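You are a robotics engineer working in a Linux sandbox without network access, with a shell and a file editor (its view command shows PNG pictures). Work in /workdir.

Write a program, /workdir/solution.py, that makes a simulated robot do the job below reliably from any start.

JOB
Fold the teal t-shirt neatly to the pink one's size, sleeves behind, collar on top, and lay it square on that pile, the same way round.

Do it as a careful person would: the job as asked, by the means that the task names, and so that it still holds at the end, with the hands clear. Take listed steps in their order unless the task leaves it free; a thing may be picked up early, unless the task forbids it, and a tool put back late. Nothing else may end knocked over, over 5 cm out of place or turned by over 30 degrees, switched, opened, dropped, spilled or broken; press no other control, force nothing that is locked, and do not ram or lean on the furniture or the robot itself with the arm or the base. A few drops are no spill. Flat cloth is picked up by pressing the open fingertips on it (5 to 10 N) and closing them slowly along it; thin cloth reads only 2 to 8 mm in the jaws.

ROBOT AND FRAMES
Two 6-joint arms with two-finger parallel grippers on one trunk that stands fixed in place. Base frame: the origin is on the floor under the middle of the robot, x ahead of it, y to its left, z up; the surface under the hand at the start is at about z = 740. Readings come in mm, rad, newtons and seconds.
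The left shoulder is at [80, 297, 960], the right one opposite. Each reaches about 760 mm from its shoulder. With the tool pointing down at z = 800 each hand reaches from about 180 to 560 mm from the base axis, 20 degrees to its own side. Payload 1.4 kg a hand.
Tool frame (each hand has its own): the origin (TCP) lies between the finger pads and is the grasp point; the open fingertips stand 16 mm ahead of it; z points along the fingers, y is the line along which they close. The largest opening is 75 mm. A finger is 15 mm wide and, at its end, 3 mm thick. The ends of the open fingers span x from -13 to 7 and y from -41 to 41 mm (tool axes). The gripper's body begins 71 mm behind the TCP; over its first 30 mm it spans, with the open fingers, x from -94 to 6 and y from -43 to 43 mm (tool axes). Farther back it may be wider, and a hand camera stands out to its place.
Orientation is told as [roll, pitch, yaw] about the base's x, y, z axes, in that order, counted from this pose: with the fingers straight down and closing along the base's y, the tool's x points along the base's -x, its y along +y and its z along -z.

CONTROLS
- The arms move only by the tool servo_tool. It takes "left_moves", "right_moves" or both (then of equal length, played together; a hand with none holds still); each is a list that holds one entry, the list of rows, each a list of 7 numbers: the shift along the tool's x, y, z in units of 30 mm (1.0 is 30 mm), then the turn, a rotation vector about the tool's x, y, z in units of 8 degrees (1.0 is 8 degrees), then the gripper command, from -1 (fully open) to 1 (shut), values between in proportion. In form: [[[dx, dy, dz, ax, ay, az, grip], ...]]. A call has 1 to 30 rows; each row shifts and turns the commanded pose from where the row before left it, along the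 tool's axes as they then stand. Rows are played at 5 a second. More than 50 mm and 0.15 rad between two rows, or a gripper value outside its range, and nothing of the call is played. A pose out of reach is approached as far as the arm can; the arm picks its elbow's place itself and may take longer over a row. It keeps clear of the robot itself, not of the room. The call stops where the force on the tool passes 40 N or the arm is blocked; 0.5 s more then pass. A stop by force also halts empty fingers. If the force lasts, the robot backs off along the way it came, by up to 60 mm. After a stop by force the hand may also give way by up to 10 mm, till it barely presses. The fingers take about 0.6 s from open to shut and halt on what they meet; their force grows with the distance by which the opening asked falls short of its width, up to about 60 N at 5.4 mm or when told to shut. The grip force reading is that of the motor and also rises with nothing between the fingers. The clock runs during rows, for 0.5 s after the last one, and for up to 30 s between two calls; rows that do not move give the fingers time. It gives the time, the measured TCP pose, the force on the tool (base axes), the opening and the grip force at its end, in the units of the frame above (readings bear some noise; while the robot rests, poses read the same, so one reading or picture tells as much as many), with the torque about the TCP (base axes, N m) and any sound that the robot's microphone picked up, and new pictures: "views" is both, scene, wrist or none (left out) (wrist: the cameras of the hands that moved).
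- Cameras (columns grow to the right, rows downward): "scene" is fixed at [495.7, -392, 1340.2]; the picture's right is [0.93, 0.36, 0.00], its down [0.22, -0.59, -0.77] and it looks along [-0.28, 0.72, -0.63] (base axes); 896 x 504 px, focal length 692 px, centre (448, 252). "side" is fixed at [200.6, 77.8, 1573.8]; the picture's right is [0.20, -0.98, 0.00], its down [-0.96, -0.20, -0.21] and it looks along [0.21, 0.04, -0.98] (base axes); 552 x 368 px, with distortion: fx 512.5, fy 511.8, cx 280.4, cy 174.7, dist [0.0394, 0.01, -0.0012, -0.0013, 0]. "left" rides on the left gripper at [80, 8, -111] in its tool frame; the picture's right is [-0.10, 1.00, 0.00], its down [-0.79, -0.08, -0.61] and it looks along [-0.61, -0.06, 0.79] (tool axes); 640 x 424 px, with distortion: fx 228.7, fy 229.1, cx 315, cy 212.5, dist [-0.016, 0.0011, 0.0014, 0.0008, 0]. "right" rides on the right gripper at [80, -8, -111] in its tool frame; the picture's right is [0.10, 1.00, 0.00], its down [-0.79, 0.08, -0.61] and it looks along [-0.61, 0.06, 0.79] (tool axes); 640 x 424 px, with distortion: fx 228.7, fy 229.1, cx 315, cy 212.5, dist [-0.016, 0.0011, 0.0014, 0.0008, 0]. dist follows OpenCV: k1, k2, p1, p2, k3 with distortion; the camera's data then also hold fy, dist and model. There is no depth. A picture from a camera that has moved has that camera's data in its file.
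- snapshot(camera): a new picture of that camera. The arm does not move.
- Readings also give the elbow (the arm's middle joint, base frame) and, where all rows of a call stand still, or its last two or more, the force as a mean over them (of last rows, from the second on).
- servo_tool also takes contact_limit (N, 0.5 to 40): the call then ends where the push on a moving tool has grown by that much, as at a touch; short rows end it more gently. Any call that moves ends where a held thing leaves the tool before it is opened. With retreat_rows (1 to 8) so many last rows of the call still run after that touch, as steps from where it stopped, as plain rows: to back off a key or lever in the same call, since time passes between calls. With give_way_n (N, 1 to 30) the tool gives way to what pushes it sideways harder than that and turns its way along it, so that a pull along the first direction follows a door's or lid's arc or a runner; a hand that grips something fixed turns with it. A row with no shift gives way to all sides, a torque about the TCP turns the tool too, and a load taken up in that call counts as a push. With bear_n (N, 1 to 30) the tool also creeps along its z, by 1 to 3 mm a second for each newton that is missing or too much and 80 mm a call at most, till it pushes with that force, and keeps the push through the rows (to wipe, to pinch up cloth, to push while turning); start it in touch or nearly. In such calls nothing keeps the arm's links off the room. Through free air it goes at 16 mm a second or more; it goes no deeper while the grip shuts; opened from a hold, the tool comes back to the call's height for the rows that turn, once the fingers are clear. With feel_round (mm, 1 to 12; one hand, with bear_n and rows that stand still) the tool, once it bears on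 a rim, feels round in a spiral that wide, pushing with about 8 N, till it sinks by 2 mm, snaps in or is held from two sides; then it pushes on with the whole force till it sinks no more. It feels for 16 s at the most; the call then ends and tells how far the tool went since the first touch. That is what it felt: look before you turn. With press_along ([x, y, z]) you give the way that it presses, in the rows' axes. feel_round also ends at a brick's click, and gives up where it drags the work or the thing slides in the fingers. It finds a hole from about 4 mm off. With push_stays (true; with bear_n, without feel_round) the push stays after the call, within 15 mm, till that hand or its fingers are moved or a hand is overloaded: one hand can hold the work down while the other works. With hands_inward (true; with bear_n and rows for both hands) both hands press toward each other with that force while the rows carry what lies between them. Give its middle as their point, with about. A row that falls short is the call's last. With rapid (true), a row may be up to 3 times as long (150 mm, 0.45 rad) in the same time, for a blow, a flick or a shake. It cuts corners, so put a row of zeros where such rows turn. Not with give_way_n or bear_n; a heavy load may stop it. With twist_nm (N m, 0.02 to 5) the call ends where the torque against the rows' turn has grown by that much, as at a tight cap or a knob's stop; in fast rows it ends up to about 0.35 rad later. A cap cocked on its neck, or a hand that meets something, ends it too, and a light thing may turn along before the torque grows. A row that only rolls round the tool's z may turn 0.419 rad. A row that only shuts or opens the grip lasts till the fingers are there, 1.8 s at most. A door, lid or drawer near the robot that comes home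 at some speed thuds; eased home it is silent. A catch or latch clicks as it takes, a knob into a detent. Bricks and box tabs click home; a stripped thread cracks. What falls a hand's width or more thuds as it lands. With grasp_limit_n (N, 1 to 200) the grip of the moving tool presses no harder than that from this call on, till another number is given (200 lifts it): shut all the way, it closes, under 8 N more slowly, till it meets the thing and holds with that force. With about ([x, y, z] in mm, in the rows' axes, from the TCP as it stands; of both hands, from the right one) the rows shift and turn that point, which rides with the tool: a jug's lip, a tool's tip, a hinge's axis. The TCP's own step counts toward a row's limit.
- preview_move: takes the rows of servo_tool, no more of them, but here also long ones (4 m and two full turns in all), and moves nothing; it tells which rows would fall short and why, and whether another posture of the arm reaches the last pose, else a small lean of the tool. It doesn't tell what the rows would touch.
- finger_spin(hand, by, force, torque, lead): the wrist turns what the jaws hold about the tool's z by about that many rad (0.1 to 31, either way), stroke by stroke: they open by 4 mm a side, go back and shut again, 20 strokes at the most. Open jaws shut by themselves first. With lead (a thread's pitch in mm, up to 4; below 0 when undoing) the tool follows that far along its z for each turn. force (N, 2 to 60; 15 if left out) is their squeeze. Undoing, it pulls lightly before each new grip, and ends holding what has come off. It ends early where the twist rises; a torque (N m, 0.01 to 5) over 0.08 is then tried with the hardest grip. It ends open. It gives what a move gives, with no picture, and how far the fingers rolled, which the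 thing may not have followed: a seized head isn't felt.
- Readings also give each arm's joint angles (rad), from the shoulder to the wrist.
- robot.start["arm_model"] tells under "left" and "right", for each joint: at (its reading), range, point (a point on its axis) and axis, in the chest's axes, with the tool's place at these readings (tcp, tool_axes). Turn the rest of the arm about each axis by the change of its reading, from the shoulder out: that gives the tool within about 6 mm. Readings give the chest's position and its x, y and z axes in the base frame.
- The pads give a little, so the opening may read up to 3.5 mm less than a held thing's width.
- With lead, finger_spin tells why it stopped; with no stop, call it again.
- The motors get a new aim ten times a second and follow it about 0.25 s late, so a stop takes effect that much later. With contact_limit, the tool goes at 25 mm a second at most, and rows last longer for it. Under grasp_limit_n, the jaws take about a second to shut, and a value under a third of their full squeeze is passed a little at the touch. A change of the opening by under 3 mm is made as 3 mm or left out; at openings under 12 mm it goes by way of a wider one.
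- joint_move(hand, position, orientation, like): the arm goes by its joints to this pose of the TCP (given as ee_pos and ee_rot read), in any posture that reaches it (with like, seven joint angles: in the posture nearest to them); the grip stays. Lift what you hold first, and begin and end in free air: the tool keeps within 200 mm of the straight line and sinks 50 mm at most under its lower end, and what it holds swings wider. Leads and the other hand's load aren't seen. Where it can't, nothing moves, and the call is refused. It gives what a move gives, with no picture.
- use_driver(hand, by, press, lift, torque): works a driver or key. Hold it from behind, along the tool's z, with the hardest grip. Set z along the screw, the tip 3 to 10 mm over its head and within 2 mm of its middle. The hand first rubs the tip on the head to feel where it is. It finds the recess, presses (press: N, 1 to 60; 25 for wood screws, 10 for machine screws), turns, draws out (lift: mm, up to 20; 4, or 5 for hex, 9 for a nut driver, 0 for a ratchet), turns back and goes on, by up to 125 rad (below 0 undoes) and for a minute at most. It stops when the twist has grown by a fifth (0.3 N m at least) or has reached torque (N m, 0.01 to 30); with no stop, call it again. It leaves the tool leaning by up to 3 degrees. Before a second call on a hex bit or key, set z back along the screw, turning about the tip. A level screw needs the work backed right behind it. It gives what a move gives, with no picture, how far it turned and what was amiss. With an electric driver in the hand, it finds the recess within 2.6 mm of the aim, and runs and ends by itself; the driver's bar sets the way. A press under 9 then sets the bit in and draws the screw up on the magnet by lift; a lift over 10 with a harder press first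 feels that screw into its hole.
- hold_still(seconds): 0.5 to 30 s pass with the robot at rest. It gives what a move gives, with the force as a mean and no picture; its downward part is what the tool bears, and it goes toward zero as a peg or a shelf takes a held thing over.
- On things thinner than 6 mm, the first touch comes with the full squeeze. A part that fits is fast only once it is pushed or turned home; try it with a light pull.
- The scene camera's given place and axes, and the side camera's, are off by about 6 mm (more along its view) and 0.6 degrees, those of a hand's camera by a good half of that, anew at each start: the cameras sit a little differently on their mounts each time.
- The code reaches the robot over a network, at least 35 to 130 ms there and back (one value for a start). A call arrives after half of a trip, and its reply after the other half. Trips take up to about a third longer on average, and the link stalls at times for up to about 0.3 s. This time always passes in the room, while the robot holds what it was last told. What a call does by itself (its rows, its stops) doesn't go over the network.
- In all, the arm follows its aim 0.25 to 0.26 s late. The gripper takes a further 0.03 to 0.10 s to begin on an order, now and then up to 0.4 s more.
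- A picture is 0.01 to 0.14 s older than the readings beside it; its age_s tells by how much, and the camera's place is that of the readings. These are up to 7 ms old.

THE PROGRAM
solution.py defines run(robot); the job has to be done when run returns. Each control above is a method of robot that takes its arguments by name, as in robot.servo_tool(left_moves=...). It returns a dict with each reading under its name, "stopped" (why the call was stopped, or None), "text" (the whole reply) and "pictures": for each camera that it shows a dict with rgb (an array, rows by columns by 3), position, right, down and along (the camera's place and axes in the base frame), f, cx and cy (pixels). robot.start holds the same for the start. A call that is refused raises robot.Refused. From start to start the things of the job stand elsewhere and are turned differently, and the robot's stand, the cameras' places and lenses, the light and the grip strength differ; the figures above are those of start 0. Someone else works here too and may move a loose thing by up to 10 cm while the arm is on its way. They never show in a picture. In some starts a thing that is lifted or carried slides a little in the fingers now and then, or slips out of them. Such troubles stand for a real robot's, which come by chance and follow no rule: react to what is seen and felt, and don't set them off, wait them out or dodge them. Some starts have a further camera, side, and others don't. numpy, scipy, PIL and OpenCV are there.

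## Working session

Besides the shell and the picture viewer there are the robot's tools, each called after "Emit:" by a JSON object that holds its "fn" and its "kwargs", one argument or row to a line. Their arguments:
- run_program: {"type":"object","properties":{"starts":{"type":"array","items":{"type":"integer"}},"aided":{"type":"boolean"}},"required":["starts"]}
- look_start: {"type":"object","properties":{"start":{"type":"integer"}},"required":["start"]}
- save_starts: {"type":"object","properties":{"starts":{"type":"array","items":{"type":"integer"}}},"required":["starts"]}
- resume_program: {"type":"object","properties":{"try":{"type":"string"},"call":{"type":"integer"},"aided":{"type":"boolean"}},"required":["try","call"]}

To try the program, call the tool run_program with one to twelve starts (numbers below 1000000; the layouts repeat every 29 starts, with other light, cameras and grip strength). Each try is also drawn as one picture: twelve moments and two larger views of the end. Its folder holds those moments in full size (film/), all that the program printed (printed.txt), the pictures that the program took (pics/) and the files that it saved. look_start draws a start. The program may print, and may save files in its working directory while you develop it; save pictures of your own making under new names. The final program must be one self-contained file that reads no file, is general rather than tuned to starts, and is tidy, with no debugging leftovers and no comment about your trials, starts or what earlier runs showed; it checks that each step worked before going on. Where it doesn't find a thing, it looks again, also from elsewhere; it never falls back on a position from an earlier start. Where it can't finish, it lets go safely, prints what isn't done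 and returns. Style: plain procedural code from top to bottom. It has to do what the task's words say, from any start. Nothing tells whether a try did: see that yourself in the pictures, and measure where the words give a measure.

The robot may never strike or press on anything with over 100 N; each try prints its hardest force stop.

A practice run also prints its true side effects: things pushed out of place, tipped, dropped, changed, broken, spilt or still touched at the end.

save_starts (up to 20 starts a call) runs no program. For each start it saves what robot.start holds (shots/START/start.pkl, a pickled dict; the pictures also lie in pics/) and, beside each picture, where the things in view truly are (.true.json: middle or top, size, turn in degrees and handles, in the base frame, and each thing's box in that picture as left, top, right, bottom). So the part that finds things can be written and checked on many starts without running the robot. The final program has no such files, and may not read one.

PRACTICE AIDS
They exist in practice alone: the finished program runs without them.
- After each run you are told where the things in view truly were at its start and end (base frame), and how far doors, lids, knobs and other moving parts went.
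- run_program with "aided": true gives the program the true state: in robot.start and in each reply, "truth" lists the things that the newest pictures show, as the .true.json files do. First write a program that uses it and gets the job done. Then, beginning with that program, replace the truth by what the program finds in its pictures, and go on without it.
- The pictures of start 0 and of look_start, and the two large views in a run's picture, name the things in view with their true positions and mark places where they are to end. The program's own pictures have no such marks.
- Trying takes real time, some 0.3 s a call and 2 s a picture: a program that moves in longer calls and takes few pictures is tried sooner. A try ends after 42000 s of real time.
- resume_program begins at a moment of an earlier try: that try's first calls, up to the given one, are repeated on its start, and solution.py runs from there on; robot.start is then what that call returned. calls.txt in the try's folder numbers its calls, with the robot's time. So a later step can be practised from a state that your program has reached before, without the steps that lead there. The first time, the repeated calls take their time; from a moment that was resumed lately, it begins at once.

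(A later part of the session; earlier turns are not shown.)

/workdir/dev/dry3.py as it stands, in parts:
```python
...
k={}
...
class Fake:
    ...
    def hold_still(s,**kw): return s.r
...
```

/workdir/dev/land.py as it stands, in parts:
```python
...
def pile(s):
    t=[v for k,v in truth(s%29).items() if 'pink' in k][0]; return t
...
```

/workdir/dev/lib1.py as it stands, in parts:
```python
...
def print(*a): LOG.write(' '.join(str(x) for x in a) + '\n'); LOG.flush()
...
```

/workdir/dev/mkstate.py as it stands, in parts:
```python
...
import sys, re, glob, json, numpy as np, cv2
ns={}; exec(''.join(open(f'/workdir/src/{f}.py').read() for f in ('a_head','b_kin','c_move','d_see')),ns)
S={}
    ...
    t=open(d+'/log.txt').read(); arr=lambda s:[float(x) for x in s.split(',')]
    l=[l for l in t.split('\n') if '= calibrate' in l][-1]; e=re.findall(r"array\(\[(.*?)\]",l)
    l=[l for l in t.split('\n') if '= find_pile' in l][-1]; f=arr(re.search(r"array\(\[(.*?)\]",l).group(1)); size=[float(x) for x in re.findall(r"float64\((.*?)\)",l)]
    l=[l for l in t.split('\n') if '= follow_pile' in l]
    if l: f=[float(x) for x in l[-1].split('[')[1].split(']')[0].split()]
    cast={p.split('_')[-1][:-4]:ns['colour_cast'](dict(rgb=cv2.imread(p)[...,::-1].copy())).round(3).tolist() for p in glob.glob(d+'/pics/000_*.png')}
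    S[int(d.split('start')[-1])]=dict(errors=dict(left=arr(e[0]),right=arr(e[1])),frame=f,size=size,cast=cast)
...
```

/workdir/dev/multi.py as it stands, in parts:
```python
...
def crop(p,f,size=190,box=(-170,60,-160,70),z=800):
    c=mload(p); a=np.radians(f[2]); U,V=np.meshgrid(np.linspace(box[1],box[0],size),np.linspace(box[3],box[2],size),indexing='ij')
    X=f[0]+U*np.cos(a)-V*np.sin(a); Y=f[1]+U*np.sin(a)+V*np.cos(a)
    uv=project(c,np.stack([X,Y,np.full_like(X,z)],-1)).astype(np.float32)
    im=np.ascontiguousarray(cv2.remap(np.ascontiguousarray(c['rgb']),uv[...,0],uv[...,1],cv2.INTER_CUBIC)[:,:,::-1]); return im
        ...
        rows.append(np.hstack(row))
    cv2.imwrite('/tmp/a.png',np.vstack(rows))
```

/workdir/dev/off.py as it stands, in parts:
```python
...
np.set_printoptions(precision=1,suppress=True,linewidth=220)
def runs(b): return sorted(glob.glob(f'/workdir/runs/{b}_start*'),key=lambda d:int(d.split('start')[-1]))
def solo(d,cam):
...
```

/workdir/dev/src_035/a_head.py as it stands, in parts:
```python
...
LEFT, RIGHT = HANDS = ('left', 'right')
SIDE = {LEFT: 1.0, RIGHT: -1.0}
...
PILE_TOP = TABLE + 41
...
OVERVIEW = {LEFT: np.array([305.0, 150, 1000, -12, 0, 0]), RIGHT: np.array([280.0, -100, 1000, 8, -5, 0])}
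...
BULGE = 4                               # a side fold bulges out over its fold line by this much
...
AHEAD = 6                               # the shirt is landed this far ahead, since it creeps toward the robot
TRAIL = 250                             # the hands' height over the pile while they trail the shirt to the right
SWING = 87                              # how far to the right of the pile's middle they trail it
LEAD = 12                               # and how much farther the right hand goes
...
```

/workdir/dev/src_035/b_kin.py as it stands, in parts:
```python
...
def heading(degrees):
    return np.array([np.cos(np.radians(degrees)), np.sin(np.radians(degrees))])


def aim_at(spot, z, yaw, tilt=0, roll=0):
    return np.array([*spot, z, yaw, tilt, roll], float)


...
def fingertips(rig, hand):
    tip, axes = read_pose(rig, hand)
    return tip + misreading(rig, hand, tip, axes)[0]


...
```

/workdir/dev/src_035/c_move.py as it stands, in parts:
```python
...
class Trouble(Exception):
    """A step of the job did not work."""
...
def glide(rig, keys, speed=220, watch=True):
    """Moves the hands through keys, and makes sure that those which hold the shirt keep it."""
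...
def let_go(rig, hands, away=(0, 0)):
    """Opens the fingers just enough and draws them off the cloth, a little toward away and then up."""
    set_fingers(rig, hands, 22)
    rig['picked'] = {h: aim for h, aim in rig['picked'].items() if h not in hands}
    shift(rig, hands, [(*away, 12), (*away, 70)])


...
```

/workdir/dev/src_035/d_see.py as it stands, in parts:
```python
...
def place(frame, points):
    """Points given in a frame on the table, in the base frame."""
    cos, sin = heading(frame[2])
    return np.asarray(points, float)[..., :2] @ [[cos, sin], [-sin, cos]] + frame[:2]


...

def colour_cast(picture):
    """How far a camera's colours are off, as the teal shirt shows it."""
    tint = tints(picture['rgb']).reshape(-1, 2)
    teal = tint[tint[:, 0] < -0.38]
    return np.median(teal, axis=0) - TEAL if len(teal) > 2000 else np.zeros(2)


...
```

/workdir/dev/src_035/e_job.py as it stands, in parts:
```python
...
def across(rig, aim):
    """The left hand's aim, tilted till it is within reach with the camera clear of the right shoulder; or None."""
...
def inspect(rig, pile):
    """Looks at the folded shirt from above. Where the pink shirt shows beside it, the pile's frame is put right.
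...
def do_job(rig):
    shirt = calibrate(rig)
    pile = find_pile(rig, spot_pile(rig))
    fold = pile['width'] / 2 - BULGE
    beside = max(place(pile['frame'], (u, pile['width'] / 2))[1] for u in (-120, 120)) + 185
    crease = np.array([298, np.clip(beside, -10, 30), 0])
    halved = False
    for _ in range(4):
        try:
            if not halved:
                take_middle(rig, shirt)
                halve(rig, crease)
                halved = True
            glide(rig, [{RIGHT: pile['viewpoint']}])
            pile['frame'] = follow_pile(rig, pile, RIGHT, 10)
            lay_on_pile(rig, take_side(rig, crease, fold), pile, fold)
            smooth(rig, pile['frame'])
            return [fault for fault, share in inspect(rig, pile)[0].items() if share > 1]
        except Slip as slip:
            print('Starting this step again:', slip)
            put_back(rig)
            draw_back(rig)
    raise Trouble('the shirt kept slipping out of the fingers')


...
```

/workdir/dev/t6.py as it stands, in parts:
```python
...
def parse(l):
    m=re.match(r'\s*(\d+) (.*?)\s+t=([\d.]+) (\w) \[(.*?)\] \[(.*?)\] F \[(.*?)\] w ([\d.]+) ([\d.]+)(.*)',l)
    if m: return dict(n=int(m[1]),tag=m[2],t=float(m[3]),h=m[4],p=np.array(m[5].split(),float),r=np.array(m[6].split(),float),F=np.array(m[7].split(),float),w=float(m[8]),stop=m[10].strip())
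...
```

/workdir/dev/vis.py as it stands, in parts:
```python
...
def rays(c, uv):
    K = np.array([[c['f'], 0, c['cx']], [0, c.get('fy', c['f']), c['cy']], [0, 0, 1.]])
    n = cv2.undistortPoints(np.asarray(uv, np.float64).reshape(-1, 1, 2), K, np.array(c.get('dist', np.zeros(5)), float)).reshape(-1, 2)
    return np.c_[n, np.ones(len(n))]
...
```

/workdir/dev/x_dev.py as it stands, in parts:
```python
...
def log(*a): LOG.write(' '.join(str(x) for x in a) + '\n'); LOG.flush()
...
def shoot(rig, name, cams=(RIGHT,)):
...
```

```bash
cd /workdir; for d in runs/03[2-5]_start*; do echo $d $(( ${d##*start} % 29 )) $(grep -m1 'lay_on_pile/hang' $d/log.txt | cut -c1-4) $(grep -m1 '= take_side' $d/log.txt | sed 's/np.float64//g' | cut -c15-70) $(grep -m1 'inspect i1' $d/log.txt | cut -c15-90); done; nproc; free -g
```

```text
runs/032_start100 13 87 {'left': (-112.79243610095278), 'right': (73.79243610095 [0.42, 0.51, 0.34, 0.24, 0.29, 0.12] [ -3.9 -21.7 -7.6]
runs/032_start101 14 74 {'left': (-107.5508278645123), 'right': (78.550827864512 [0.3, 0.46, 0.31, 0.29, 0.08, 3.34] [ -4. -13.4 -0.8]
runs/032_start106 19 74 {'left': (-109.1026214892415), 'right': (80.102621489241 [0.63, 0.39, 0.48, 0.39, 0.21, 0.34] [ 9.7 9.6 12.5]
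runs/032_start107 20 74 {'left': (-111.33607969029468), 'right': (82.33607969029 [0.99, 1.02, 0.64, 0.42, 0.51, 0.12] [-15.9 -25.6 -19.7]
runs/032_start109 22 74 {'left': (-107.58413958687171), 'right': (78.58413958687 [0.52, 0.58, 0.49, 0.43, 0.32, 0.33] [ 14.5 -14.3 -3.8]
runs/032_start113 26 76 {'left': (-107.04992422855233), 'right': (78.04992422855 [0.46, 0.97, 0.39, 0.28, 0.07, 0.2] [-20.9 -3. -0.6]
runs/032_start114 27 74 {'left': (-110.14805413189455), 'right': (81.14805413189 [0.7, 0.81, 0.26, 0.15, 0.5, 0.18] [ -2.8 -20.2 -10.9]
runs/032_start88 1 74 {'left': (-111.63196298042685), 'right': (82.63196298042 [1.17, 0.75, 0.38, 0.22, 0.79, 0.7] [ 15.3 -5.7 -12.1]
runs/032_start90 3
runs/032_start92 5 74 {'left': (-108.9702233676908), 'right': (79.970223367690 [0.49, 0.64, 0.34, 0.25, 0.07, 0.69] [-8.1 8.6 7.4]
runs/032_start96 9 74 {'left': (-111.25532518078664), 'right': (82.25532518078 [0.43, 0.65, 0.14, 0.13, 0.29, 0.2] [ -9. -14.3 -5.2]
runs/032_start99 12 78 {'left': (-108.28211227087886), 'right': (79.28211227087 [0.34, 0.4, 0.33, 0.33, 0.14, 0.67] [-3.9 -1.1 3.4]
runs/033_start117 1 76 {'left': (-105.56222850920243), 'right': (76.56222850920 [0.19, 0.39, 0.38, 0.32, 0.63, 2.87] [ 9.7 -4.9 -2.9]
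runs/033_start118 2 74 {'left': (-104.18302281831578), 'right': (75.18302281831 [0.61, 0.65, 0.54, 0.37, 0.28, 0.16] [ 16.3 -20.1 -2.5]
runs/033_start119 3 74 {'left': (-105.4678205160657), 'right': (76.467820516065 [0.06, 0.24, 0.19, 0.15, 1.09, 4.57] [ 5.7 -10.6 -1.4]
runs/033_start123 7 87 {'left': (-106.61672192109302), 'right': (67.61672192109 [1.11, 1.07, 0.64, 0.42, 0.27, 0.72] [ 1.8 0.8 -0. ]
runs/033_start128 12 78 {'left': (-105.06937007712146), 'right': (76.06937007712 [0.43, 0.25, 0.24, 0.24, 0.01, 1.13] [ 6.3 -0.6 -1.2]
runs/033_start129 13 100 {'left': (-107.05026193373408), 'right': (58.05026193373 [0.22, 1.2, 0.77, 0.41, 1.04, 3.21] [ 30. -12.3 -1.1]
runs/033_start133 17 74 {'left': (-105.94802687256471), 'right': (76.94802687256 [0.38, 0.31, 0.28, 0.23, 0.5, 0.83] [ 4.8 -7.9 -6.5]
runs/033_start136 20 74 {'left': (-104.72856526964611), 'right': (75.72856526964 [0.5, 0.71, 0.17, 0.15, 0.28, 0.92] [-5.2 -1.4 3.6]
runs/033_start138 22 74 {'left': (-104.76272640182117), 'right': (75.76272640182 [0.4, 0.4, 0.39, 0.35, 0.47, 4.56] [-5.2 0.1 -6.7]
runs/033_start141 25 74 {'left': (-105.4634012857529), 'right': (76.463401285752 [0.5, 0.7, 0.4, 0.24, 0.52, 1.62] [ 17.6 -19.2 -3.3]
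runs/033_start142 26 74 {'left': (-104.1438409581901), 'right': (75.143840958190 [0.35, 0.4, 0.21, 0.19, 0.35, 0.2] [-1.4 1.6 1.1]
runs/033_start143 27 74 {'left': (-110.17505150794244), 'right': (81.17505150794 [0.61, 0.72, 0.4, 0.25, 0.36, 0.19] [ -0.5 -14.9 -14. ]
runs/034_start145 0 74 {'left': (-109.8612276192736), 'right': (85.191552954023 [0.41, 0.77, 0.44, 0.38, 0.08, 0.2] [-12. -7.8 -2.5]
runs/034_start146 1 74 {'left': (-110.83305253123757), 'right': (81.85925842447 [0.88, 0.52, 0.41, 0.21, 0.01, 0.12] [ 6.7 -11.4 -0.7]
runs/034_start148 3 74 {'left': (-109.89277152844444), 'right': (80.92233187579 [0.52, 0.37, 0.31, 0.21, 0.49, 0.14] [1.9 8.9 6.1]
runs/034_start149 4 74 {'left': (-111.08061715210654), 'right': (85.30192373341 [0.1, 0.19, 0.13, 0.09, 0.35, 0.14] [-0.7 -4.7 -0.4]
runs/034_start152 7 74 {'left': (-107.7198967885358), 'right': (78.733740834506 [0.32, 0.39, 0.3, 0.17, 0.49, 0.28] [-1.8 -9.6 -5.2]
runs/034_start155 10 74 {'left': (-106.56348813386423), 'right': (77.63943303558 [0.42, 0.31, 0.37, 0.31, 0.41, 0.25] [ 6. -15.8 -2.8]
runs/034_start158 13 74 {'left': (-116.02837364441895), 'right': (77.23031691193 [0.68, 0.43, 0.29, 0.19, 0.43, 0.25] [10.7 -2.4 2. ]
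runs/034_start161 16 74 {'left': (-109.80812308977616), 'right': (82.88896454008 [0.49, 0.44, 0.44, 0.39, 0.21, 0.38] [ 0.7 -2. 6. ]
runs/034_start165 20 74 {'left': (-112.25592194624727), 'right': (83.31199983103 [0.75, 0.59, 0.5, 0.17, 0.21, 0.14] [-2.6 -1.4 0.3]
runs/034_start166 21 74 {'left': (-108.55493053320288), 'right': (79.61225476562 [0.39, 0.51, 0.39, 0.22, 0.07, 0.66] [-3.1 -2.5 4.6]
runs/034_start170 25 74 {'left': (-109.313632770927), 'right': (80.3507806994792 [0.44, 0.49, 0.31, 0.26, 0.4, 0.16] [ 5.6 -13.2 -7.4]
runs/034_start173 28 74 {'left': (-111.14816807957853), 'right': (76.70938324624 [0.78, 0.79, 0.51, 0.46, 0.67, 0.16] [19.6 9.3 7.7]
runs/035_start147 2 102 {'left': (-112.53047499181235), 'right': (92.96863991173 [1.26, 1.57, 0.81, 0.39, 0.05, 0.07] [-18.9 -20.3 -9.6]
runs/035_start150 5 76 {'left': (-108.3543075017313), 'right': (84.892369529812 [0.44, 0.66, 0.42, 0.34, 0.0, 0.16] [-5.3 -2.7 -0.1]
runs/035_start151 6 76 {'left': (-107.17517892984274), 'right': (78.22796746682 [0.29, 0.5, 0.07, 0.06, 0.12, 1.64] [12.6 -7.3 -1.4]
runs/035_start153 8 76 {'left': (-110.4551594184551), 'right': (81.629700497253 [0.05, 0.36, 0.26, 0.2, 0.04, 1.8] [-12.5 -9.4 -4.6]
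runs/035_start154 9 76 {'left': (-105.39273665915455), 'right': (77.25830004129 [0.65, 0.87, 0.61, 0.56, 0.03, 0.33] [21.9 -1.1 -3.4]
runs/035_start156 11 76 {'left': (-110.34302412041522), 'right': (77.98657351463 [0.84, 0.91, 0.8, 0.43, 0.01, 0.1] [-15.3 -11.8 -4.8]
runs/035_start157 12 80 {'left': (-110.96670498486499), 'right': (81.45179577208 [0.51, 0.59, 0.46, 0.33, 0.21, 0.32] [-2.1 2.2 7.7]
runs/035_start159 14 76 {'left': (-110.38076042909317), 'right': (83.89505798152 [0.71, 0.46, 0.31, 0.1, 0.03, 0.26] [8.1 8.3 8.4]
runs/035_start160 15 76 {'left': (-112.05559059435947), 'right': (82.79549117393 [0.42, 0.42, 0.47, 0.34, 0.28, 0.11] [-0.6 -8.2 -2.8]
runs/035_start162 17 76 {'left': (-108.80788263052015), 'right': (80.10505710809 [0.32, 0.54, 0.19, 0.17, 0.26, 0.39] [-5.5 1.2 0.4]
runs/035_start163 18 76 {'left': (-110.39487540104633), 'right': (81.14526581354 [0.45, 0.41, 0.3, 0.31, 0.26, 0.34] [10.3 2.2 7.2]
runs/035_start181 7 76 {'left': (-109.72325772750985), 'right': (85.40049700096 [0.39, 0.62, 0.28, 0.24, 0.07, 0.14] [ -5.8 -10.3 -1. ]
2
               total        used        free      shared  buff/cache   available
Mem:               3           0           3           0           0           3
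Swap:              0           0           0
```

```bash
cd /workdir; cat > dev/mkstate2.py <<'E'
"""python3 dev/mkstate2.py BATCH... -> dev/x_state2.py: what the program knew when the shirt hung (for resumed practice runs)"""
import sys, re, glob, numpy as np, cv2
ns={}; exec(''.join(open(f'/workdir/src/{f}.py').read() for f in ('a_head','b_kin','c_move','d_see')),ns)
S={}
for d in [d for b in sys.argv[1:] for d in glob.glob(f'/workdir/runs/{b}_start*')]:
  try:
    t=open(d+'/log.txt').read(); arr=lambda s:[float(x) for x in s.split(',')]
    L=t.split('\n'); i=[i for i,l in enumerate(L) if 'lay_on_pile/hang' in l][0]; pre=L[:i]
    l=[l for l in pre if '= calibrate' in l][-1]; e=re.findall(r"array\(\[(.*?)\]",l)
    l=[l for l in pre if '= find_pile' in l][-1]; f=arr(re.search(r"array\(\[(.*?)\]",l).group(1)); size=[float(x) for x in re.findall(r"float64\((.*?)\)",l)]
    held=[float(x) for x in re.findall(r"float64\((.*?)\)",[l for l in pre if '= take_side' in l][-1])]
    gr=arr(re.search(r"array\(\[(.*?)\]",[l for l in pre if "grips {'right'" in l][-1]).group(1))
    gl=arr(re.search(r"array\(\[(.*?)\]",[l for l in pre if "grips {'left'" in l][-1]).group(1))
    cast={p.split('_')[-1][:-4]:ns['colour_cast'](dict(rgb=cv2.imread(p)[...,::-1].copy())).round(3).tolist() for p in glob.glob(d+'/pics/000_*.png')}
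    S[int(d.split('start')[-1])]=dict(errors=dict(left=arr(e[0]),right=arr(e[1])),frame=f,size=size,cast=cast,held=held,gl=gl,gr=gr,call=int(L[i].split()[0]),tr=d.split('/')[-1])
  except Exception as x: print(d,x)
open('/workdir/dev/x_state2.py','w').write('STATE = '+repr(S)+'\n')
print({k:(v['tr'][:3],v['call']) for k,v in S.items()})
E
python3 dev/mkstate2.py 032 033 034 035
cat > dev/x_land.py <<'E'

# ---- resumed practice of the landing (dev only)
import re
def start_number(): return int(os.environ.get('DRY') or re.findall(r'start(\d+)', os.getcwd())[-1])
def batch_number(): return int(os.environ.get('B') or re.findall(r'(\d+)_', os.path.basename(os.getcwd()))[0])
SHOW = ()
def search_print(rig, view, frame, z): return frame, 1.0
def keys2(rig, frame, held, fold, du=0, up=0, span=0, fade=(1, 1, 1, 0.3, 0, 0, 0, 0, 0), keep=(1, 1, 1, 1, 1, 0.5, 0, 0, 0), way=None, lroll=82, laz=-30, turn=0, ahead=0):
    high = {LEFT: (0, laz, lroll), RIGHT: (25, 52, -15)}
    far = {LEFT: (0, -30, 90), RIGHT: (18, 56, -4)}
    over = {LEFT: (-8, 0, 80), RIGHT: (25, 38, -18)}
    back = {LEFT: (-8, 0, 62), RIGHT: (25, 22, -20)}
    low = {LEFT: (-8, -9, 38), RIGHT: (25, 12, -10)}
    def key(v, height, turns, u, lead=0, k=0, m=0):
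        return {h: aim_at(place(frame, (held[h] + u + k * du - SIDE[h] * m * span / 2, v - (h == RIGHT) * lead + SIDE[h] * k * turn / 2)), PILE_TOP + height + SIDE[h] * m * up / 2, frame[2] + turns[h][0], *turns[h][1:]) for h in HANDS}
    u, lead = AHEAD + ahead, LEAD
    for swing in np.arange(SWING, 20, -2):
        slant = TRAIL + min(0.45 * (SWING - swing), 16)
        first = way or [(132, 400), (132, 370), (94, 313), (57, TRAIL + 15), (7, TRAIL)]
        spec = [(v, z, high, u, 0) for v, z in first] + [(-swing, slant, far, u, lead), (-swing, 208, far, u, lead), (-0.38 * swing, 180, over, u, lead / 2), (17, 125, back, u / 2, 0)]
        keys = [key(*s, k, m) for s, k, m in zip(spec, fade, keep)]
        keys = [{**aims, LEFT: across(rig, aims[LEFT])} for aims in keys]
        if all(aims[LEFT] is not None for aims in keys):
            log('  = widest_swing', swing, [int(k[LEFT][4]) for k in keys])
            return keys + [key(59, 72, back, -1), key(fold - 30, 35, low, -3), key(fold - 16, 18, low, -3)]
    raise Trouble('the pile is out of reach')
def run(robot):
    st = STATE[start_number()]; name = ORDER[batch_number() - BASE]; log('WAY', name, WAYS[name]); open('way.txt', 'w').write(name)
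    rig = dict(robot=robot, now=robot.hold_still(seconds=0.5) if os.environ.get('DRY') else robot.start, opening={h: 0 for h in HANDS}, aim={},
               errors={h: np.array(st['errors'][h]) for h in HANDS}, chests=[], picked={}, cast={c: np.array(v) for c, v in st['cast'].items()})
    frame = np.array(st['frame']); pile = dict(frame=frame, length=st['size'][0], width=st['size'][1]); fold = pile['width'] / 2 - BULGE
    held = dict(zip(HANDS, st['held'])); opt = dict(WAYS[name]); speed = opt.pop('speed', 110)
    keys = keys2(rig, frame, held, fold, **opt)
    start = {LEFT: np.array([st['gl'][2], 12, 55]), RIGHT: np.array([*st['gr'][2:], 0])}
    rig['aim'] = {h: np.r_[fingertips(rig, h), start[h] + 0.8 * (keys[0][h][3:] - start[h])] for h in HANDS}
    glide(rig, keys[:1], 125); shoot(rig, 'hang', (LEFT, 'scene'))
    glide(rig, keys[1:7], speed, watch=False); shoot(rig, 'swing', (LEFT,))
    glide(rig, keys[7:], 110, watch=False)
    let_go(rig, HANDS, 22 * heading(frame[2] + 90))
    glide(rig, [{LEFT: OVERVIEW[LEFT]}])
    print(name, inspect(rig, pile))
E
cat > dev/x_ways.py <<'E'
WAYS = dict(N=dict(), D=dict(du=-32), L=dict(up=-18), R=dict(up=18), T=dict(span=8))
BASE = 36; ORDER = 'NDLRT'
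E
cat > dev/mkl.sh <<'E'
cd /workdir; cat src/a_head.py src/b_kin.py src/c_move.py src/d_see.py src/e_job.py dev/x_dev.py dev/var.py dev/x_state2.py dev/x_land.py dev/x_ways.py > solution.py
E
cp solution.py dev/solution_035dev.py; bash dev/mkl.sh; python3 -c "
import ast;ast.parse(open('solution.py').read())"; cat dev/dryall.sh; cat dev/dry3.py
```

```text
/workdir/runs/032_start90 list index out of range
{100: ('032', 87), 88: ('032', 74), 92: ('032', 74), 114: ('032', 74), 101: ('032', 74), 107: ('032', 74), 99: ('032', 78), 96: ('032', 74), 109: ('032', 74), 113: ('032', 76), 106: ('032', 74), 133: ('033', 74), 129: ('033', 100), 142: ('033', 74), 141: ('033', 74), 136: ('033', 74), 143: ('033', 74), 118: ('033', 74), 119: ('033', 74), 123: ('033', 87), 138: ('033', 74), 128: ('033', 78), 117: ('033', 76), 173: ('034', 74), 166: ('034', 74), 158: ('034', 74), 161: ('034', 74), 152: ('034', 74), 148: ('034', 74), 145: ('034', 74), 170: ('034', 74), 149: ('034', 74), 165: ('034', 74), 146: ('034', 74), 155: ('034', 74), 147: ('035', 102), 151: ('035', 76), 181: ('035', 76), 157: ('035', 80), 150: ('035', 76), 160: ('035', 76), 162: ('035', 76), 153: ('035', 76), 154: ('035', 76), 159: ('035', 76), 156: ('035', 76), 163: ('035', 76)}
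for s in "$@"; do (mkdir -p /tmp/dry/d$s; cd /tmp/dry/d$s; python3 /workdir/dev/dry3.py $s 2>&1 | grep '<<<\|Not\|Error' | cut -c1-150; echo $s $(grep widest log.txt | tail -1)) > /tmp/dry/o$s.txt & 
while [ $(jobs -r | wc -l) -ge 8 ]; do sleep 1; done; done; wait; for s in "$@"; do cat /tmp/dry/o$s.txt; done
"""Dry run with drawn pictures: code paths, row limits, reach, rough clearance."""
import sys, os, pickle, json, traceback, numpy as np, cv2
from scipy.spatial.transform import Rotation as Rot
os.environ['DRY']=sys.argv[1]
ns={}; exec(open('/workdir/solution.py').read(), ns)
k={}
for f in ('base','kin','clear'): exec(open(f'/workdir/dev/{f}.py').read(),k)
place,SHIRT=ns['place'],ns['SHIRT']
def col(t,g): return tuple(float(x) for x in ((g+6)*np.exp([t[0],0,t[1]])-6))
def rect(a,b): return np.array([(-a,-b),(a,-b),(a,b),(-a,b)],float)
PRINT=[np.array([(268,-38),(268,54),(360,0)],float),np.array([(346+14*np.cos(a),-42+14*np.sin(a)) for a in np.arange(0,6.3,.3)])]
class Fake:
    class Refused(Exception): pass
    def __init__(s,n):
        s.start=pickle.load(open(f'/workdir/shots/{n}/start.pkl','rb')); T={t['name']:t for t in json.load(open(f'/workdir/shots/{n}/pics/000_scene.true.json'))['things']+json.load(open(f'/workdir/shots/{n}/pics/000_right.true.json'))['things']}
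        t=T['teal t-shirt']; oc=np.array(t['own_corners'])[:,:2]; o=(oc[0]+oc[1])/2; u=np.array(t['neck'][:2])-o
        s.chest=np.r_[o,np.degrees(np.arctan2(u[1],u[0]))]; s.teal=(place(s.chest,SHIRT),742); p=T['folded pink t-shirt']; s.pile=np.r_[p['centre'][:2],(p['yaw']+90+90)%180-90]
        s.wall=s.teal[0][:,1].max()+10; s.r=dict(s.start); s.r['text']=''; s.mount={}; s.worst={}
        for h in ('left','right'):
            c=s.start['pictures'][h]; p,R=k['pose'](s.start,h); s.mount[h]=(R.T@(np.array(c['position'])-p),np.array([c['right'],c['down'],c['along']])@R)
        s.start['pictures']={c:s.draw(c) for c in s.start['pictures']}
    def draw(s,camera):
        c=dict(s.start['pictures'][camera]); c['dist']=[0]*5
        if camera in s.mount:
            p,R=k['pose'](s.r,camera); c['position']=p+R@s.mount[camera][0]; c['right'],c['down'],c['along']=s.mount[camera][1]@R.T
        A=np.array([c['right'],c['down'],c['along']]); H,W=c['rgb'].shape[:2]; im=np.zeros((H,W,3),np.uint8); im[:]=col((.18,-.3),140)
        yy,xx=np.mgrid[:H,:W]; rays=np.dstack([(xx-c['cx'])/c['f'],(yy-c['cy'])/c.get('fy',c['f']),np.ones((H,W))])@A
        for (poly,z),t in sorted((((place(s.pile,rect(122,107.5)),771),(.25,.06)),(s.teal,(-.57,-.02)),*[((place(s.chest,q),s.teal[1]+1),(0,0)) for q in PRINT]),key=lambda a:a[0][1]):
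            P=np.array(c['position'])+rays*((z-c['position'][2])/np.minimum(rays[...,2:],-1e-3)); m=np.zeros((1600,2000),np.uint8); cv2.fillPoly(m,[((poly+[0,1000])[:,::-1]).round().astype(np.int32)],1)
            im[m[np.clip(P[...,0].round(),0,1599).astype(int),np.clip(P[...,1].round()+1000,0,1999).astype(int)]>0]=col(t,130)
        c['rgb']=im; return c
    def snapshot(s,camera):
        return dict(s.r,pictures={camera:s.draw(camera)})
    def preview_move(s,**kw): return dict(text='')
    def hold_still(s,**kw): return s.r
    def servo_tool(s,**kw):
        r=dict(s.r); st=ns['stage'](); P={}; json.dumps(kw); n=len((kw.get('left_moves') or kw.get('right_moves'))[0]); assert 0<n<=30
        for h in('left','right'):
            p,R=k['pose'](r,h); P[h]=[(p,R)]*n
            if h+'_moves' not in kw: continue
            rows=np.array(kw[h+'_moves'][0]); assert len(rows)==n; P[h]=[]
            for row in rows:
                assert np.linalg.norm(row[:3])*30<=50 and np.linalg.norm(row[3:6])*np.radians(8)<=0.15, (st,row)
                p=p+R@row[:3]*30; R=R@Rot.from_rotvec(row[3:6]*np.radians(8)).as_matrix(); P[h].append((p,R))
            if 'bear_n' in kw: p[2]=742-16*R[2,2]
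            r[h+'_ee_pos']=p.tolist(); r[h+'_ee_rot']=Rot.from_matrix(R@k['R0']).as_euler('xyz').tolist(); r[h+'_grip_width']=max(5,(1-row[6])*37.5)
        hands=[h for h in P if h+'_moves' in kw]
        g=[k['arm_gap'](a,b) for a,b in zip(P['left'],P['right'])]; m={h[0]:round(float(min(k['margin'](h,*x) for x in P[h])),2) for h in hands}; b={h[0]:round(min(k['body_gap'](h,*x) for x in P[h])) for h in hands}
        w=max(k['wall_y']('left',*x) for x in P['left']); lean={h[0]:round(np.degrees(np.arccos(np.clip(-P[h][-1][1][2,2],-1,1)))) for h in hands}
        bad=min(g)<22 or min(m.values())<-0.01 or min(b.values())<-10 or w>max(s.wall,405)
        if bad or len(sys.argv)>2: print(sys.argv[1],'%-28s rows %d gap %.0f@%d'%(st,n,min(g),np.argmin(g)),'margin',m,'body',b,'wall %.0f'%w,'lean',lean,'<<<' if bad else '')
        fr=sys._getframe()
        loc={}
        while fr: loc.setdefault(fr.f_code.co_name,fr.f_locals); fr=fr.f_back
        if st.startswith('halve'): s.chest=ns['moved'](loc['halve']['crease'],-260,0); s.teal=(place(loc['halve']['crease'],np.array([(0,182)]+[(u-260,v) for u,v in SHIRT if u>260]+[(0,-182)])),744)
        if st=='take_side' and hands==['left']: s.teal=(s.teal[0]+[-8,20],744)
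        if st.startswith('lay_on_pile/let_go'): s.chest=ns['moved'](s.pile,-122-260,0); s.teal=(place(s.pile,rect(122,107)),792)
        r['clock']+=n*0.2+0.6; r['pictures']={}; s.r=r; return r
f=Fake(int(sys.argv[1])%29); ns['run'](f); print(sys.argv[1],'time %.0f'%f.r['clock'])
```

Emit:
{"fn": "resume_program", "kwargs": {
  "try": "035_start151",
  "call": 76
}}

```text
start 151: the program ran to its end; ended at 149 s after 14 calls; force stops 0; side effects: none; picture: runs/036_start151/film.png
truly, at the start (base frame, mm): teal t-shirt middle [450.0, 137.0, 742.0], its own corners (two of the hem, then the upper outer ends) [[204.0, 338.0, 742.0], [178.0, -25.0, 743.0], [556.0, -146.0, 743.0], [596.0, 402.0, 743.0]], the middle of its top edge [673.0, 121.0, 742.0], 100% lying open; folded pink t-shirt middle [360.0, -296.0, 771.0], turned -100.0 degrees; folded grey t-shirt middle [358.0, -299.0, 750.0], turned -102.0 degrees
truly, at the end (base frame, mm): teal t-shirt middle [340.0, -296.0, 798.0], its own corners (two of the hem, then the upper outer ends) [[464.0, -239.0, 783.0], [448.0, -314.0, 783.0], [347.0, -242.0, 782.0], [367.0, -311.0, 790.0]], the middle of its top edge [448.0, -321.0, 794.0], 26% lying open; folded pink t-shirt middle [360.0, -296.0, 771.0], turned -100.0 degrees; folded grey t-shirt middle [358.0, -299.0, 750.0], turned -102.0 degrees; white card box front wall middle [313.0, -533.0, 741.0], turned to -0.0 degrees (shut 90.0, open 0.0); white card box right front ear middle [213.0, -532.0, 741.0], turned to 0.0 degrees (shut 90.0, open 0.0); white card box middle [313.0, -623.0, 741.0], turned -180.0 degrees
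truly, parts that move: white card box inner wall turns from 90 (shut) to 0 (open) degrees: 0 at the start, 0 to 0 on the way, 0 at the end; white card box wall top turns from 90 (shut) to 0 (open) degrees: 0 at the start, 0 to 0 on the way, 0 at the end; white card box front wall turns from 90 (shut) to 0 (open) degrees: -0 at the start, -0 to -0 on the way, -0 at the end; white card box left front ear turns from 90 (shut) to 0 (open) degrees: 0 at the start, 0 to 0 on the way, 0 at the end; white card box left side turns from 90 (shut) to 0 (open) degrees: 0 at the start, 0 to 0 on the way, 0 at the end; white card box right front ear turns from 90 (shut) to 0 (open) degrees: 0 at the start, 0 to 0 on the way, 0 at the end; white card box right side turns from 90 (shut) to 0 (open) degrees: 0 at the start, 0 to 0 on the way, 0 at the end; white card box back wall turns from 90 (shut) to 0 (open) degrees: -0 at the start, -0 to -0 on the way, -0 at the end
Its far, left, near and right edges lie -13, -4, 13 and -6 mm beyond those of the pink shirt.
N ({"it is not of the pink shirt's size": np.float64(0.4315028003464835), 'it does not lie on the pile edge to edge': np.float64(0.5543965666227268), 'it is not square': np.float64(0.08676975965463687), 'a part sticks out': np.float64(0.07712867524856507), 'the collar is not in the middle': np.float64(1.290494146335394e-15), 'it has a pleat': np.float32(1.1907732)}, array([13.8, -8.2, -1.7]))
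```

```bash
cd /workdir; ls runs/036_start151; cat runs/036_start151/log.txt | cut -c1-150
```

```text
calls.txt
film
film.png
log.txt
m_01_hang_left.pkl
m_01_hang_left.png
m_02_hang_scene.pkl
m_02_hang_scene.png
m_03_swing_left.pkl
m_03_swing_left.png
m_04_end_right.pkl
m_04_end_right.png
pics
printed.txt
solution.py
view_008_right.pkl
view_010_right.pkl
way.txt
WAY N {}
  = widest_swing 87 [-24, -26, -30, -30, -28, -12, -12, 0, 0]
  1                            t=130.5 l [ 278.2 -162.  1187.2] [-82.   3. -33.] F [-2.  4. -1.] w 5.1 38.1 
  1                            t=130.5 r [ 463.  -188.4 1178.6] [ 24. -44.  -2.] F [ 1.  1. -0.] w 4.8 49.3 
  2                            t=134.9 l [ 246.8 -377.6  990.9] [-89.   1. -21.] F [1. 0. 0.] w 5.1 37.7 
  2                            t=134.9 r [ 431.7 -413.   987.6] [ 15. -51.  -3.] F [-1.  1.  1.] w 4.8 49.2 
  3                            t=138.9 l [ 264.2 -214.8  802.9] [-38.   6. -25.] F [ 6. -7. -0.] w 4.8 37.1 
  3                            t=138.9 r [ 448.7 -237.6  798.1] [12. -5. 13.] F [-2.  0.  0.] w 4.8 49.0 
  4 set_fingers                t=140.0 l [ 261.2 -211.5  798.4] [-38.   7. -25.] F [-0. -1.  0.] w 21.8 0.0 
  4 set_fingers                t=140.0 r [ 455.  -237.7  798.1] [11. -7. 13.] F [-0. -1.  0.] w 21.8 0.1 
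  5 shift                      t=141.6 l [ 260.8 -187.2  860.7] [-36.   9. -24.] F [-5.  4. -1.] w 21.8 0.0 
  5 shift                      t=141.6 r [ 459.  -217.2  861.7] [12. -6. 14.] F [-0. -0. -1.] w 21.8 0.0 
  6                            t=144.2 l [ 305.4  147.  1005.1] [ -1.  -2. -15.] F [ 4. -2.  2.] w 21.8 0.1 
  7 inspect                    t=147.2 r [ 367.3 -260.8 1046.2] [-10.  -4.  78.] F [-3.  0. -4.] w 21.8 0.0 
  9 inspect                    t=148.5 r [ 357.2 -330.  1045.1] [-10.  -1.  79.] F [ 3. -0.  3.] w 21.8 0.2 
  = furrow 0.24
  = inspect end [0.43, 0.55, 0.09, 0.08, 0.0, 1.19] [13.8 -8.2 -1.7]
```

Emit:
{"fn": "resume_program", "kwargs": {
  "try": "035_start151",
  "call": 76
}}

```text
start 151: the program ran to its end; ended at 149 s after 14 calls; force stops 0; side effects: none; picture: runs/037_start151/film.png
truly, at the start (base frame, mm): teal t-shirt middle [450.0, 137.0, 742.0], its own corners (two of the hem, then the upper outer ends) [[204.0, 338.0, 742.0], [178.0, -25.0, 743.0], [556.0, -146.0, 743.0], [596.0, 402.0, 743.0]], the middle of its top edge [673.0, 121.0, 742.0], 100% lying open; folded pink t-shirt middle [360.0, -296.0, 771.0], turned -100.0 degrees; folded grey t-shirt middle [358.0, -299.0, 750.0], turned -102.0 degrees
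truly, at the end (base frame, mm): teal t-shirt middle [339.0, -298.0, 797.0], its own corners (two of the hem, then the upper outer ends) [[464.0, -240.0, 783.0], [442.0, -318.0, 783.0], [335.0, -247.0, 782.0], [367.0, -304.0, 791.0]], the middle of its top edge [452.0, -323.0, 796.0], 27% lying open; folded pink t-shirt middle [360.0, -296.0, 771.0], turned -100.0 degrees; folded grey t-shirt middle [358.0, -299.0, 750.0], turned -102.0 degrees; white card box right front ear middle [213.0, -532.0, 741.0], turned to 0.0 degrees (shut 90.0, open 0.0)
truly, parts that move: white card box right front ear turns from 90 (shut) to 0 (open) degrees: 0 at the start, 0 to 0 on the way, 0 at the end; white card box right side turns from 90 (shut) to 0 (open) degrees: 0 at the start, 0 to 0 on the way, 0 at the end; white card box back wall turns from 90 (shut) to 0 (open) degrees: -0 at the start, -0 to -0 on the way, -0 at the end; white card box right back ear turns from 90 (shut) to 0 (open) degrees: 0 at the start, 0 to 0 on the way, 0 at the end
Its far, left, near and right edges lie -11, -3, 18 and -1 mm beyond those of the pink shirt.
D ({"it is not of the pink shirt's size": np.float64(0.26855355277354076), 'it does not lie on the pile edge to edge': np.float64(0.7324761282239365), 'it is not square': np.float64(0.26623532921650317), 'a part sticks out': np.float64(0.24720082934792723), 'the collar is not in the middle': np.float64(1.290494146335394e-15), 'it has a pleat': np.float32(0.60914785)}, array([18.3, -1.1, -0.9]))
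```

```bash
cd /workdir; cat dev/multi.py; cat > dev/lv.py <<'E'
"""python3 dev/lv.py batch... : hang / swing / end views of resumed landings -> /tmp/a.png"""
import sys; sys.path.insert(0,'/workdir/dev')
from multi import *
exec(open('/workdir/dev/x_state2.py').read())
rows=[]
for b in sys.argv[1:]:
  for d in sorted(glob.glob(f'/workdir/runs/{int(b):03d}_start*')):
    s=int(d.split('start')[-1]); f=np.array(STATE[s]['frame']); way=open(d+'/way.txt').read(); size=330
    g=lambda n: sorted(glob.glob(f'{d}/m_*_{n}.png'))[-1]
    im=crop(g('end_right'),f,size,(-160,160,-160,160),795); k=size/320; cv2.rectangle(im,(int(53*k),int(39*k)),(int(267*k),int(281*k)),(255,255,255),1)
    cv2.putText(im,'%s %d %s'%(b,s,way),(3,15),0,0.55,(0,255,255),2)
    rows.append(np.hstack([cv2.resize(cv2.imread(g(n)),(498 if 'left' in n else 586,size)) for n in ('hang_scene','hang_left','swing_left')]+[im]))
cv2.imwrite('/tmp/a.png',np.vstack(rows))
E
python3 dev/lv.py 36 37
```

```text
import sys; sys.path.insert(0,'/workdir/dev')
from fin import *
def mload(p):
    c=pickle.load(open(p[:-4]+'.pkl','rb')); c={k:(np.array(v) if isinstance(v,list) else v) for k,v in c.items()}; c['rgb']=cv2.imread(p)[...,::-1]; return c
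def crop(p,f,size=190,box=(-170,60,-160,70),z=800):
    c=mload(p); a=np.radians(f[2]); U,V=np.meshgrid(np.linspace(box[1],box[0],size),np.linspace(box[3],box[2],size),indexing='ij')
    X=f[0]+U*np.cos(a)-V*np.sin(a); Y=f[1]+U*np.sin(a)+V*np.cos(a)
    uv=project(c,np.stack([X,Y,np.full_like(X,z)],-1)).astype(np.float32)
    im=np.ascontiguousarray(cv2.remap(np.ascontiguousarray(c['rgb']),uv[...,0],uv[...,1],cv2.INTER_CUBIC)[:,:,::-1]); return im
if __name__=='__main__':
    names=sys.argv[3]; rows=[]; what=sys.argv[4]
    for s in sys.argv[2].split(','):
        d=f'/workdir/runs/{sys.argv[1]}_start{s}'; f=frame_of(d); row=[]
        for n in names:
            cam='side' if s in ('9','26','8') else 'scene'
            if what=='end':
                p=glob.glob(f'{d}/m_?{n}_end_{cam}.png')[0]; im=crop(p,f)
            else:
                p=glob.glob(f'{d}/m_?{n}_{what}_left.png')[0]; im=cv2.resize(cv2.imread(p)[40:400,280:640],(190,190),interpolation=cv2.INTER_AREA)
            g=im[...,1][(im[...,2].astype(int)*1.4<im[...,1])]; im=(im*(150/max(np.percentile(g,80),1) if len(g)>100 else 1)).clip(0,255).astype(np.uint8)
            cv2.putText(im,s+' '+p.split('m_')[-1][:2],(3,13),0,0.45,(0,255,255),1); row.append(im)
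        rows.append(np.hstack(row))
    cv2.imwrite('/tmp/a.png',np.vstack(rows))
```

View /tmp/a.png

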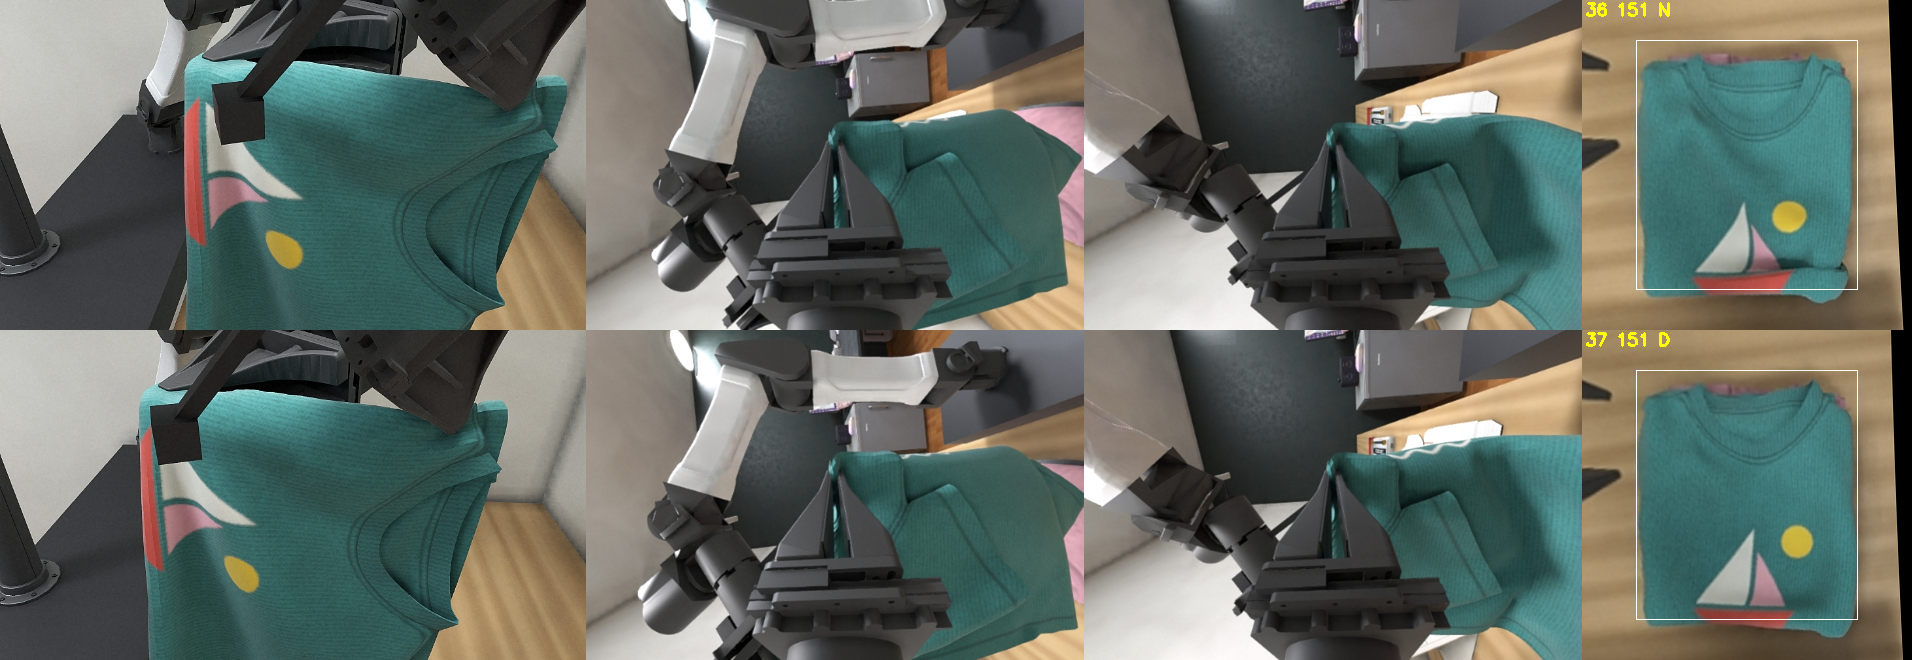

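Emit:
{"fn": "resume_program", "kwargs": {
  "try": "035_start151",
  "call": 76
}}

```text
start 151: the program ran to its end; ended at 149 s after 14 calls; force stops 0; side effects: none; picture: runs/038_start151/film.png
truly, at the start (base frame, mm): teal t-shirt middle [450.0, 137.0, 742.0], its own corners (two of the hem, then the upper outer ends) [[204.0, 338.0, 742.0], [178.0, -25.0, 743.0], [556.0, -146.0, 743.0], [596.0, 402.0, 743.0]], the middle of its top edge [673.0, 121.0, 742.0], 100% lying open; folded pink t-shirt middle [360.0, -296.0, 771.0], turned -100.0 degrees; folded grey t-shirt middle [358.0, -299.0, 750.0], turned -102.0 degrees
truly, at the end (base frame, mm): teal t-shirt middle [343.0, -299.0, 797.0], its own corners (two of the hem, then the upper outer ends) [[463.0, -238.0, 783.0], [455.0, -341.0, 786.0], [372.0, -248.0, 782.0], [370.0, -297.0, 786.0]], the middle of its top edge [455.0, -323.0, 792.0], 26% lying open; folded pink t-shirt middle [360.0, -296.0, 771.0], turned -100.0 degrees; folded grey t-shirt middle [358.0, -299.0, 750.0], turned -102.0 degrees; white card box front wall middle [313.0, -533.0, 741.0], turned to -0.0 degrees (shut 90.0, open 0.0); white card box right front ear middle [213.0, -532.0, 741.0], turned to 0.0 degrees (shut 90.0, open 0.0); white card box middle [313.0, -623.0, 741.0], turned -180.0 degrees
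truly, parts that move: white card box right front ear turns from 90 (shut) to 0 (open) degrees: 0 at the start, 0 to 0 on the way, 0 at the end; white card box right side turns from 90 (shut) to 0 (open) degrees: 0 at the start, 0 to 0 on the way, 0 at the end; white card box right back ear turns from 90 (shut) to 0 (open) degrees: 0 at the start, 0 to 0 on the way, 0 at the end; white card box front wall turns from 90 (shut) to 0 (open) degrees: -0 at the start, -0 to -0 on the way, -0 at the end; white card box back wall turns from 90 (shut) to 0 (open) degrees: -0 at the start, -0 to -0 on the way, -0 at the end
Its far, left, near and right edges lie -9, -4, 7 and 1 mm beyond those of the pink shirt.
L ({"it is not of the pink shirt's size": np.float64(0.12626453116446953), 'it does not lie on the pile edge to edge': np.float64(0.36187928299077954), 'it is not square': np.float64(0.1527713368357406), 'a part sticks out': np.float64(0.11470233709858822), 'the collar is not in the middle': np.float64(1.290494146335394e-15), 'it has a pleat': np.float32(1.5542455)}, array([ 5.6, -2.8,  6.8]))
```

Emit:
{"fn": "resume_program", "kwargs": {
  "try": "035_start151",
  "call": 76
}}

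```text
start 151: the program ran to its end; ended at 149 s after 14 calls; force stops 0; side effects: none; picture: runs/039_start151/film.png
truly, at the start (base frame, mm): teal t-shirt middle [450.0, 137.0, 742.0], its own corners (two of the hem, then the upper outer ends) [[204.0, 338.0, 742.0], [178.0, -25.0, 743.0], [556.0, -146.0, 743.0], [596.0, 402.0, 743.0]], the middle of its top edge [673.0, 121.0, 742.0], 100% lying open; folded pink t-shirt middle [360.0, -296.0, 771.0], turned -100.0 degrees; folded grey t-shirt middle [358.0, -299.0, 750.0], turned -102.0 degrees
truly, at the end (base frame, mm): teal t-shirt middle [341.0, -298.0, 800.0], its own corners (two of the hem, then the upper outer ends) [[464.0, -242.0, 783.0], [437.0, -307.0, 783.0], [334.0, -249.0, 782.0], [371.0, -306.0, 791.0]], the middle of its top edge [455.0, -324.0, 793.0], 25% lying open; folded pink t-shirt middle [360.0, -296.0, 771.0], turned -100.0 degrees; folded grey t-shirt middle [358.0, -299.0, 750.0], turned -102.0 degrees; white card box front wall middle [313.0, -533.0, 741.0], turned to -0.0 degrees (shut 90.0, open 0.0); white card box right front ear middle [213.0, -532.0, 741.0], turned to 0.0 degrees (shut 90.0, open 0.0); white card box middle [313.0, -623.0, 741.0], turned -180.0 degrees
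truly, parts that move: white card box right side turns from 90 (shut) to 0 (open) degrees: 0 at the start, 0 to 0 on the way, 0 at the end; white card box front wall turns from 90 (shut) to 0 (open) degrees: -0 at the start, -0 to -0 on the way, -0 at the end; white card box right front ear turns from 90 (shut) to 0 (open) degrees: 0 at the start, 0 to 0 on the way, 0 at the end; white card box back wall turns from 90 (shut) to 0 (open) degrees: -0 at the start, -0 to -0 on the way, -0 at the end; white card box right back ear turns from 90 (shut) to 0 (open) degrees: 0 at the start, 0 to 0 on the way, 0 at the end
Its far, left, near and right edges lie -9, -1, 8 and -3 mm beyond those of the pink shirt.
R ({"it is not of the pink shirt's size": np.float64(0.23157705367914785), 'it does not lie on the pile edge to edge': np.float64(0.3713681651521165), 'it is not square': np.float64(0.4595343508320743), 'a part sticks out': np.float64(0.4498932664260034), 'the collar is not in the middle': np.float64(1.290494146335394e-15), 'it has a pleat': np.float32(2.115526)}, array([  4.4,  -4.2, -13. ]))
```

```bash
cd /workdir; python3 dev/lv.py 38 39
```

```text
(no output)
```

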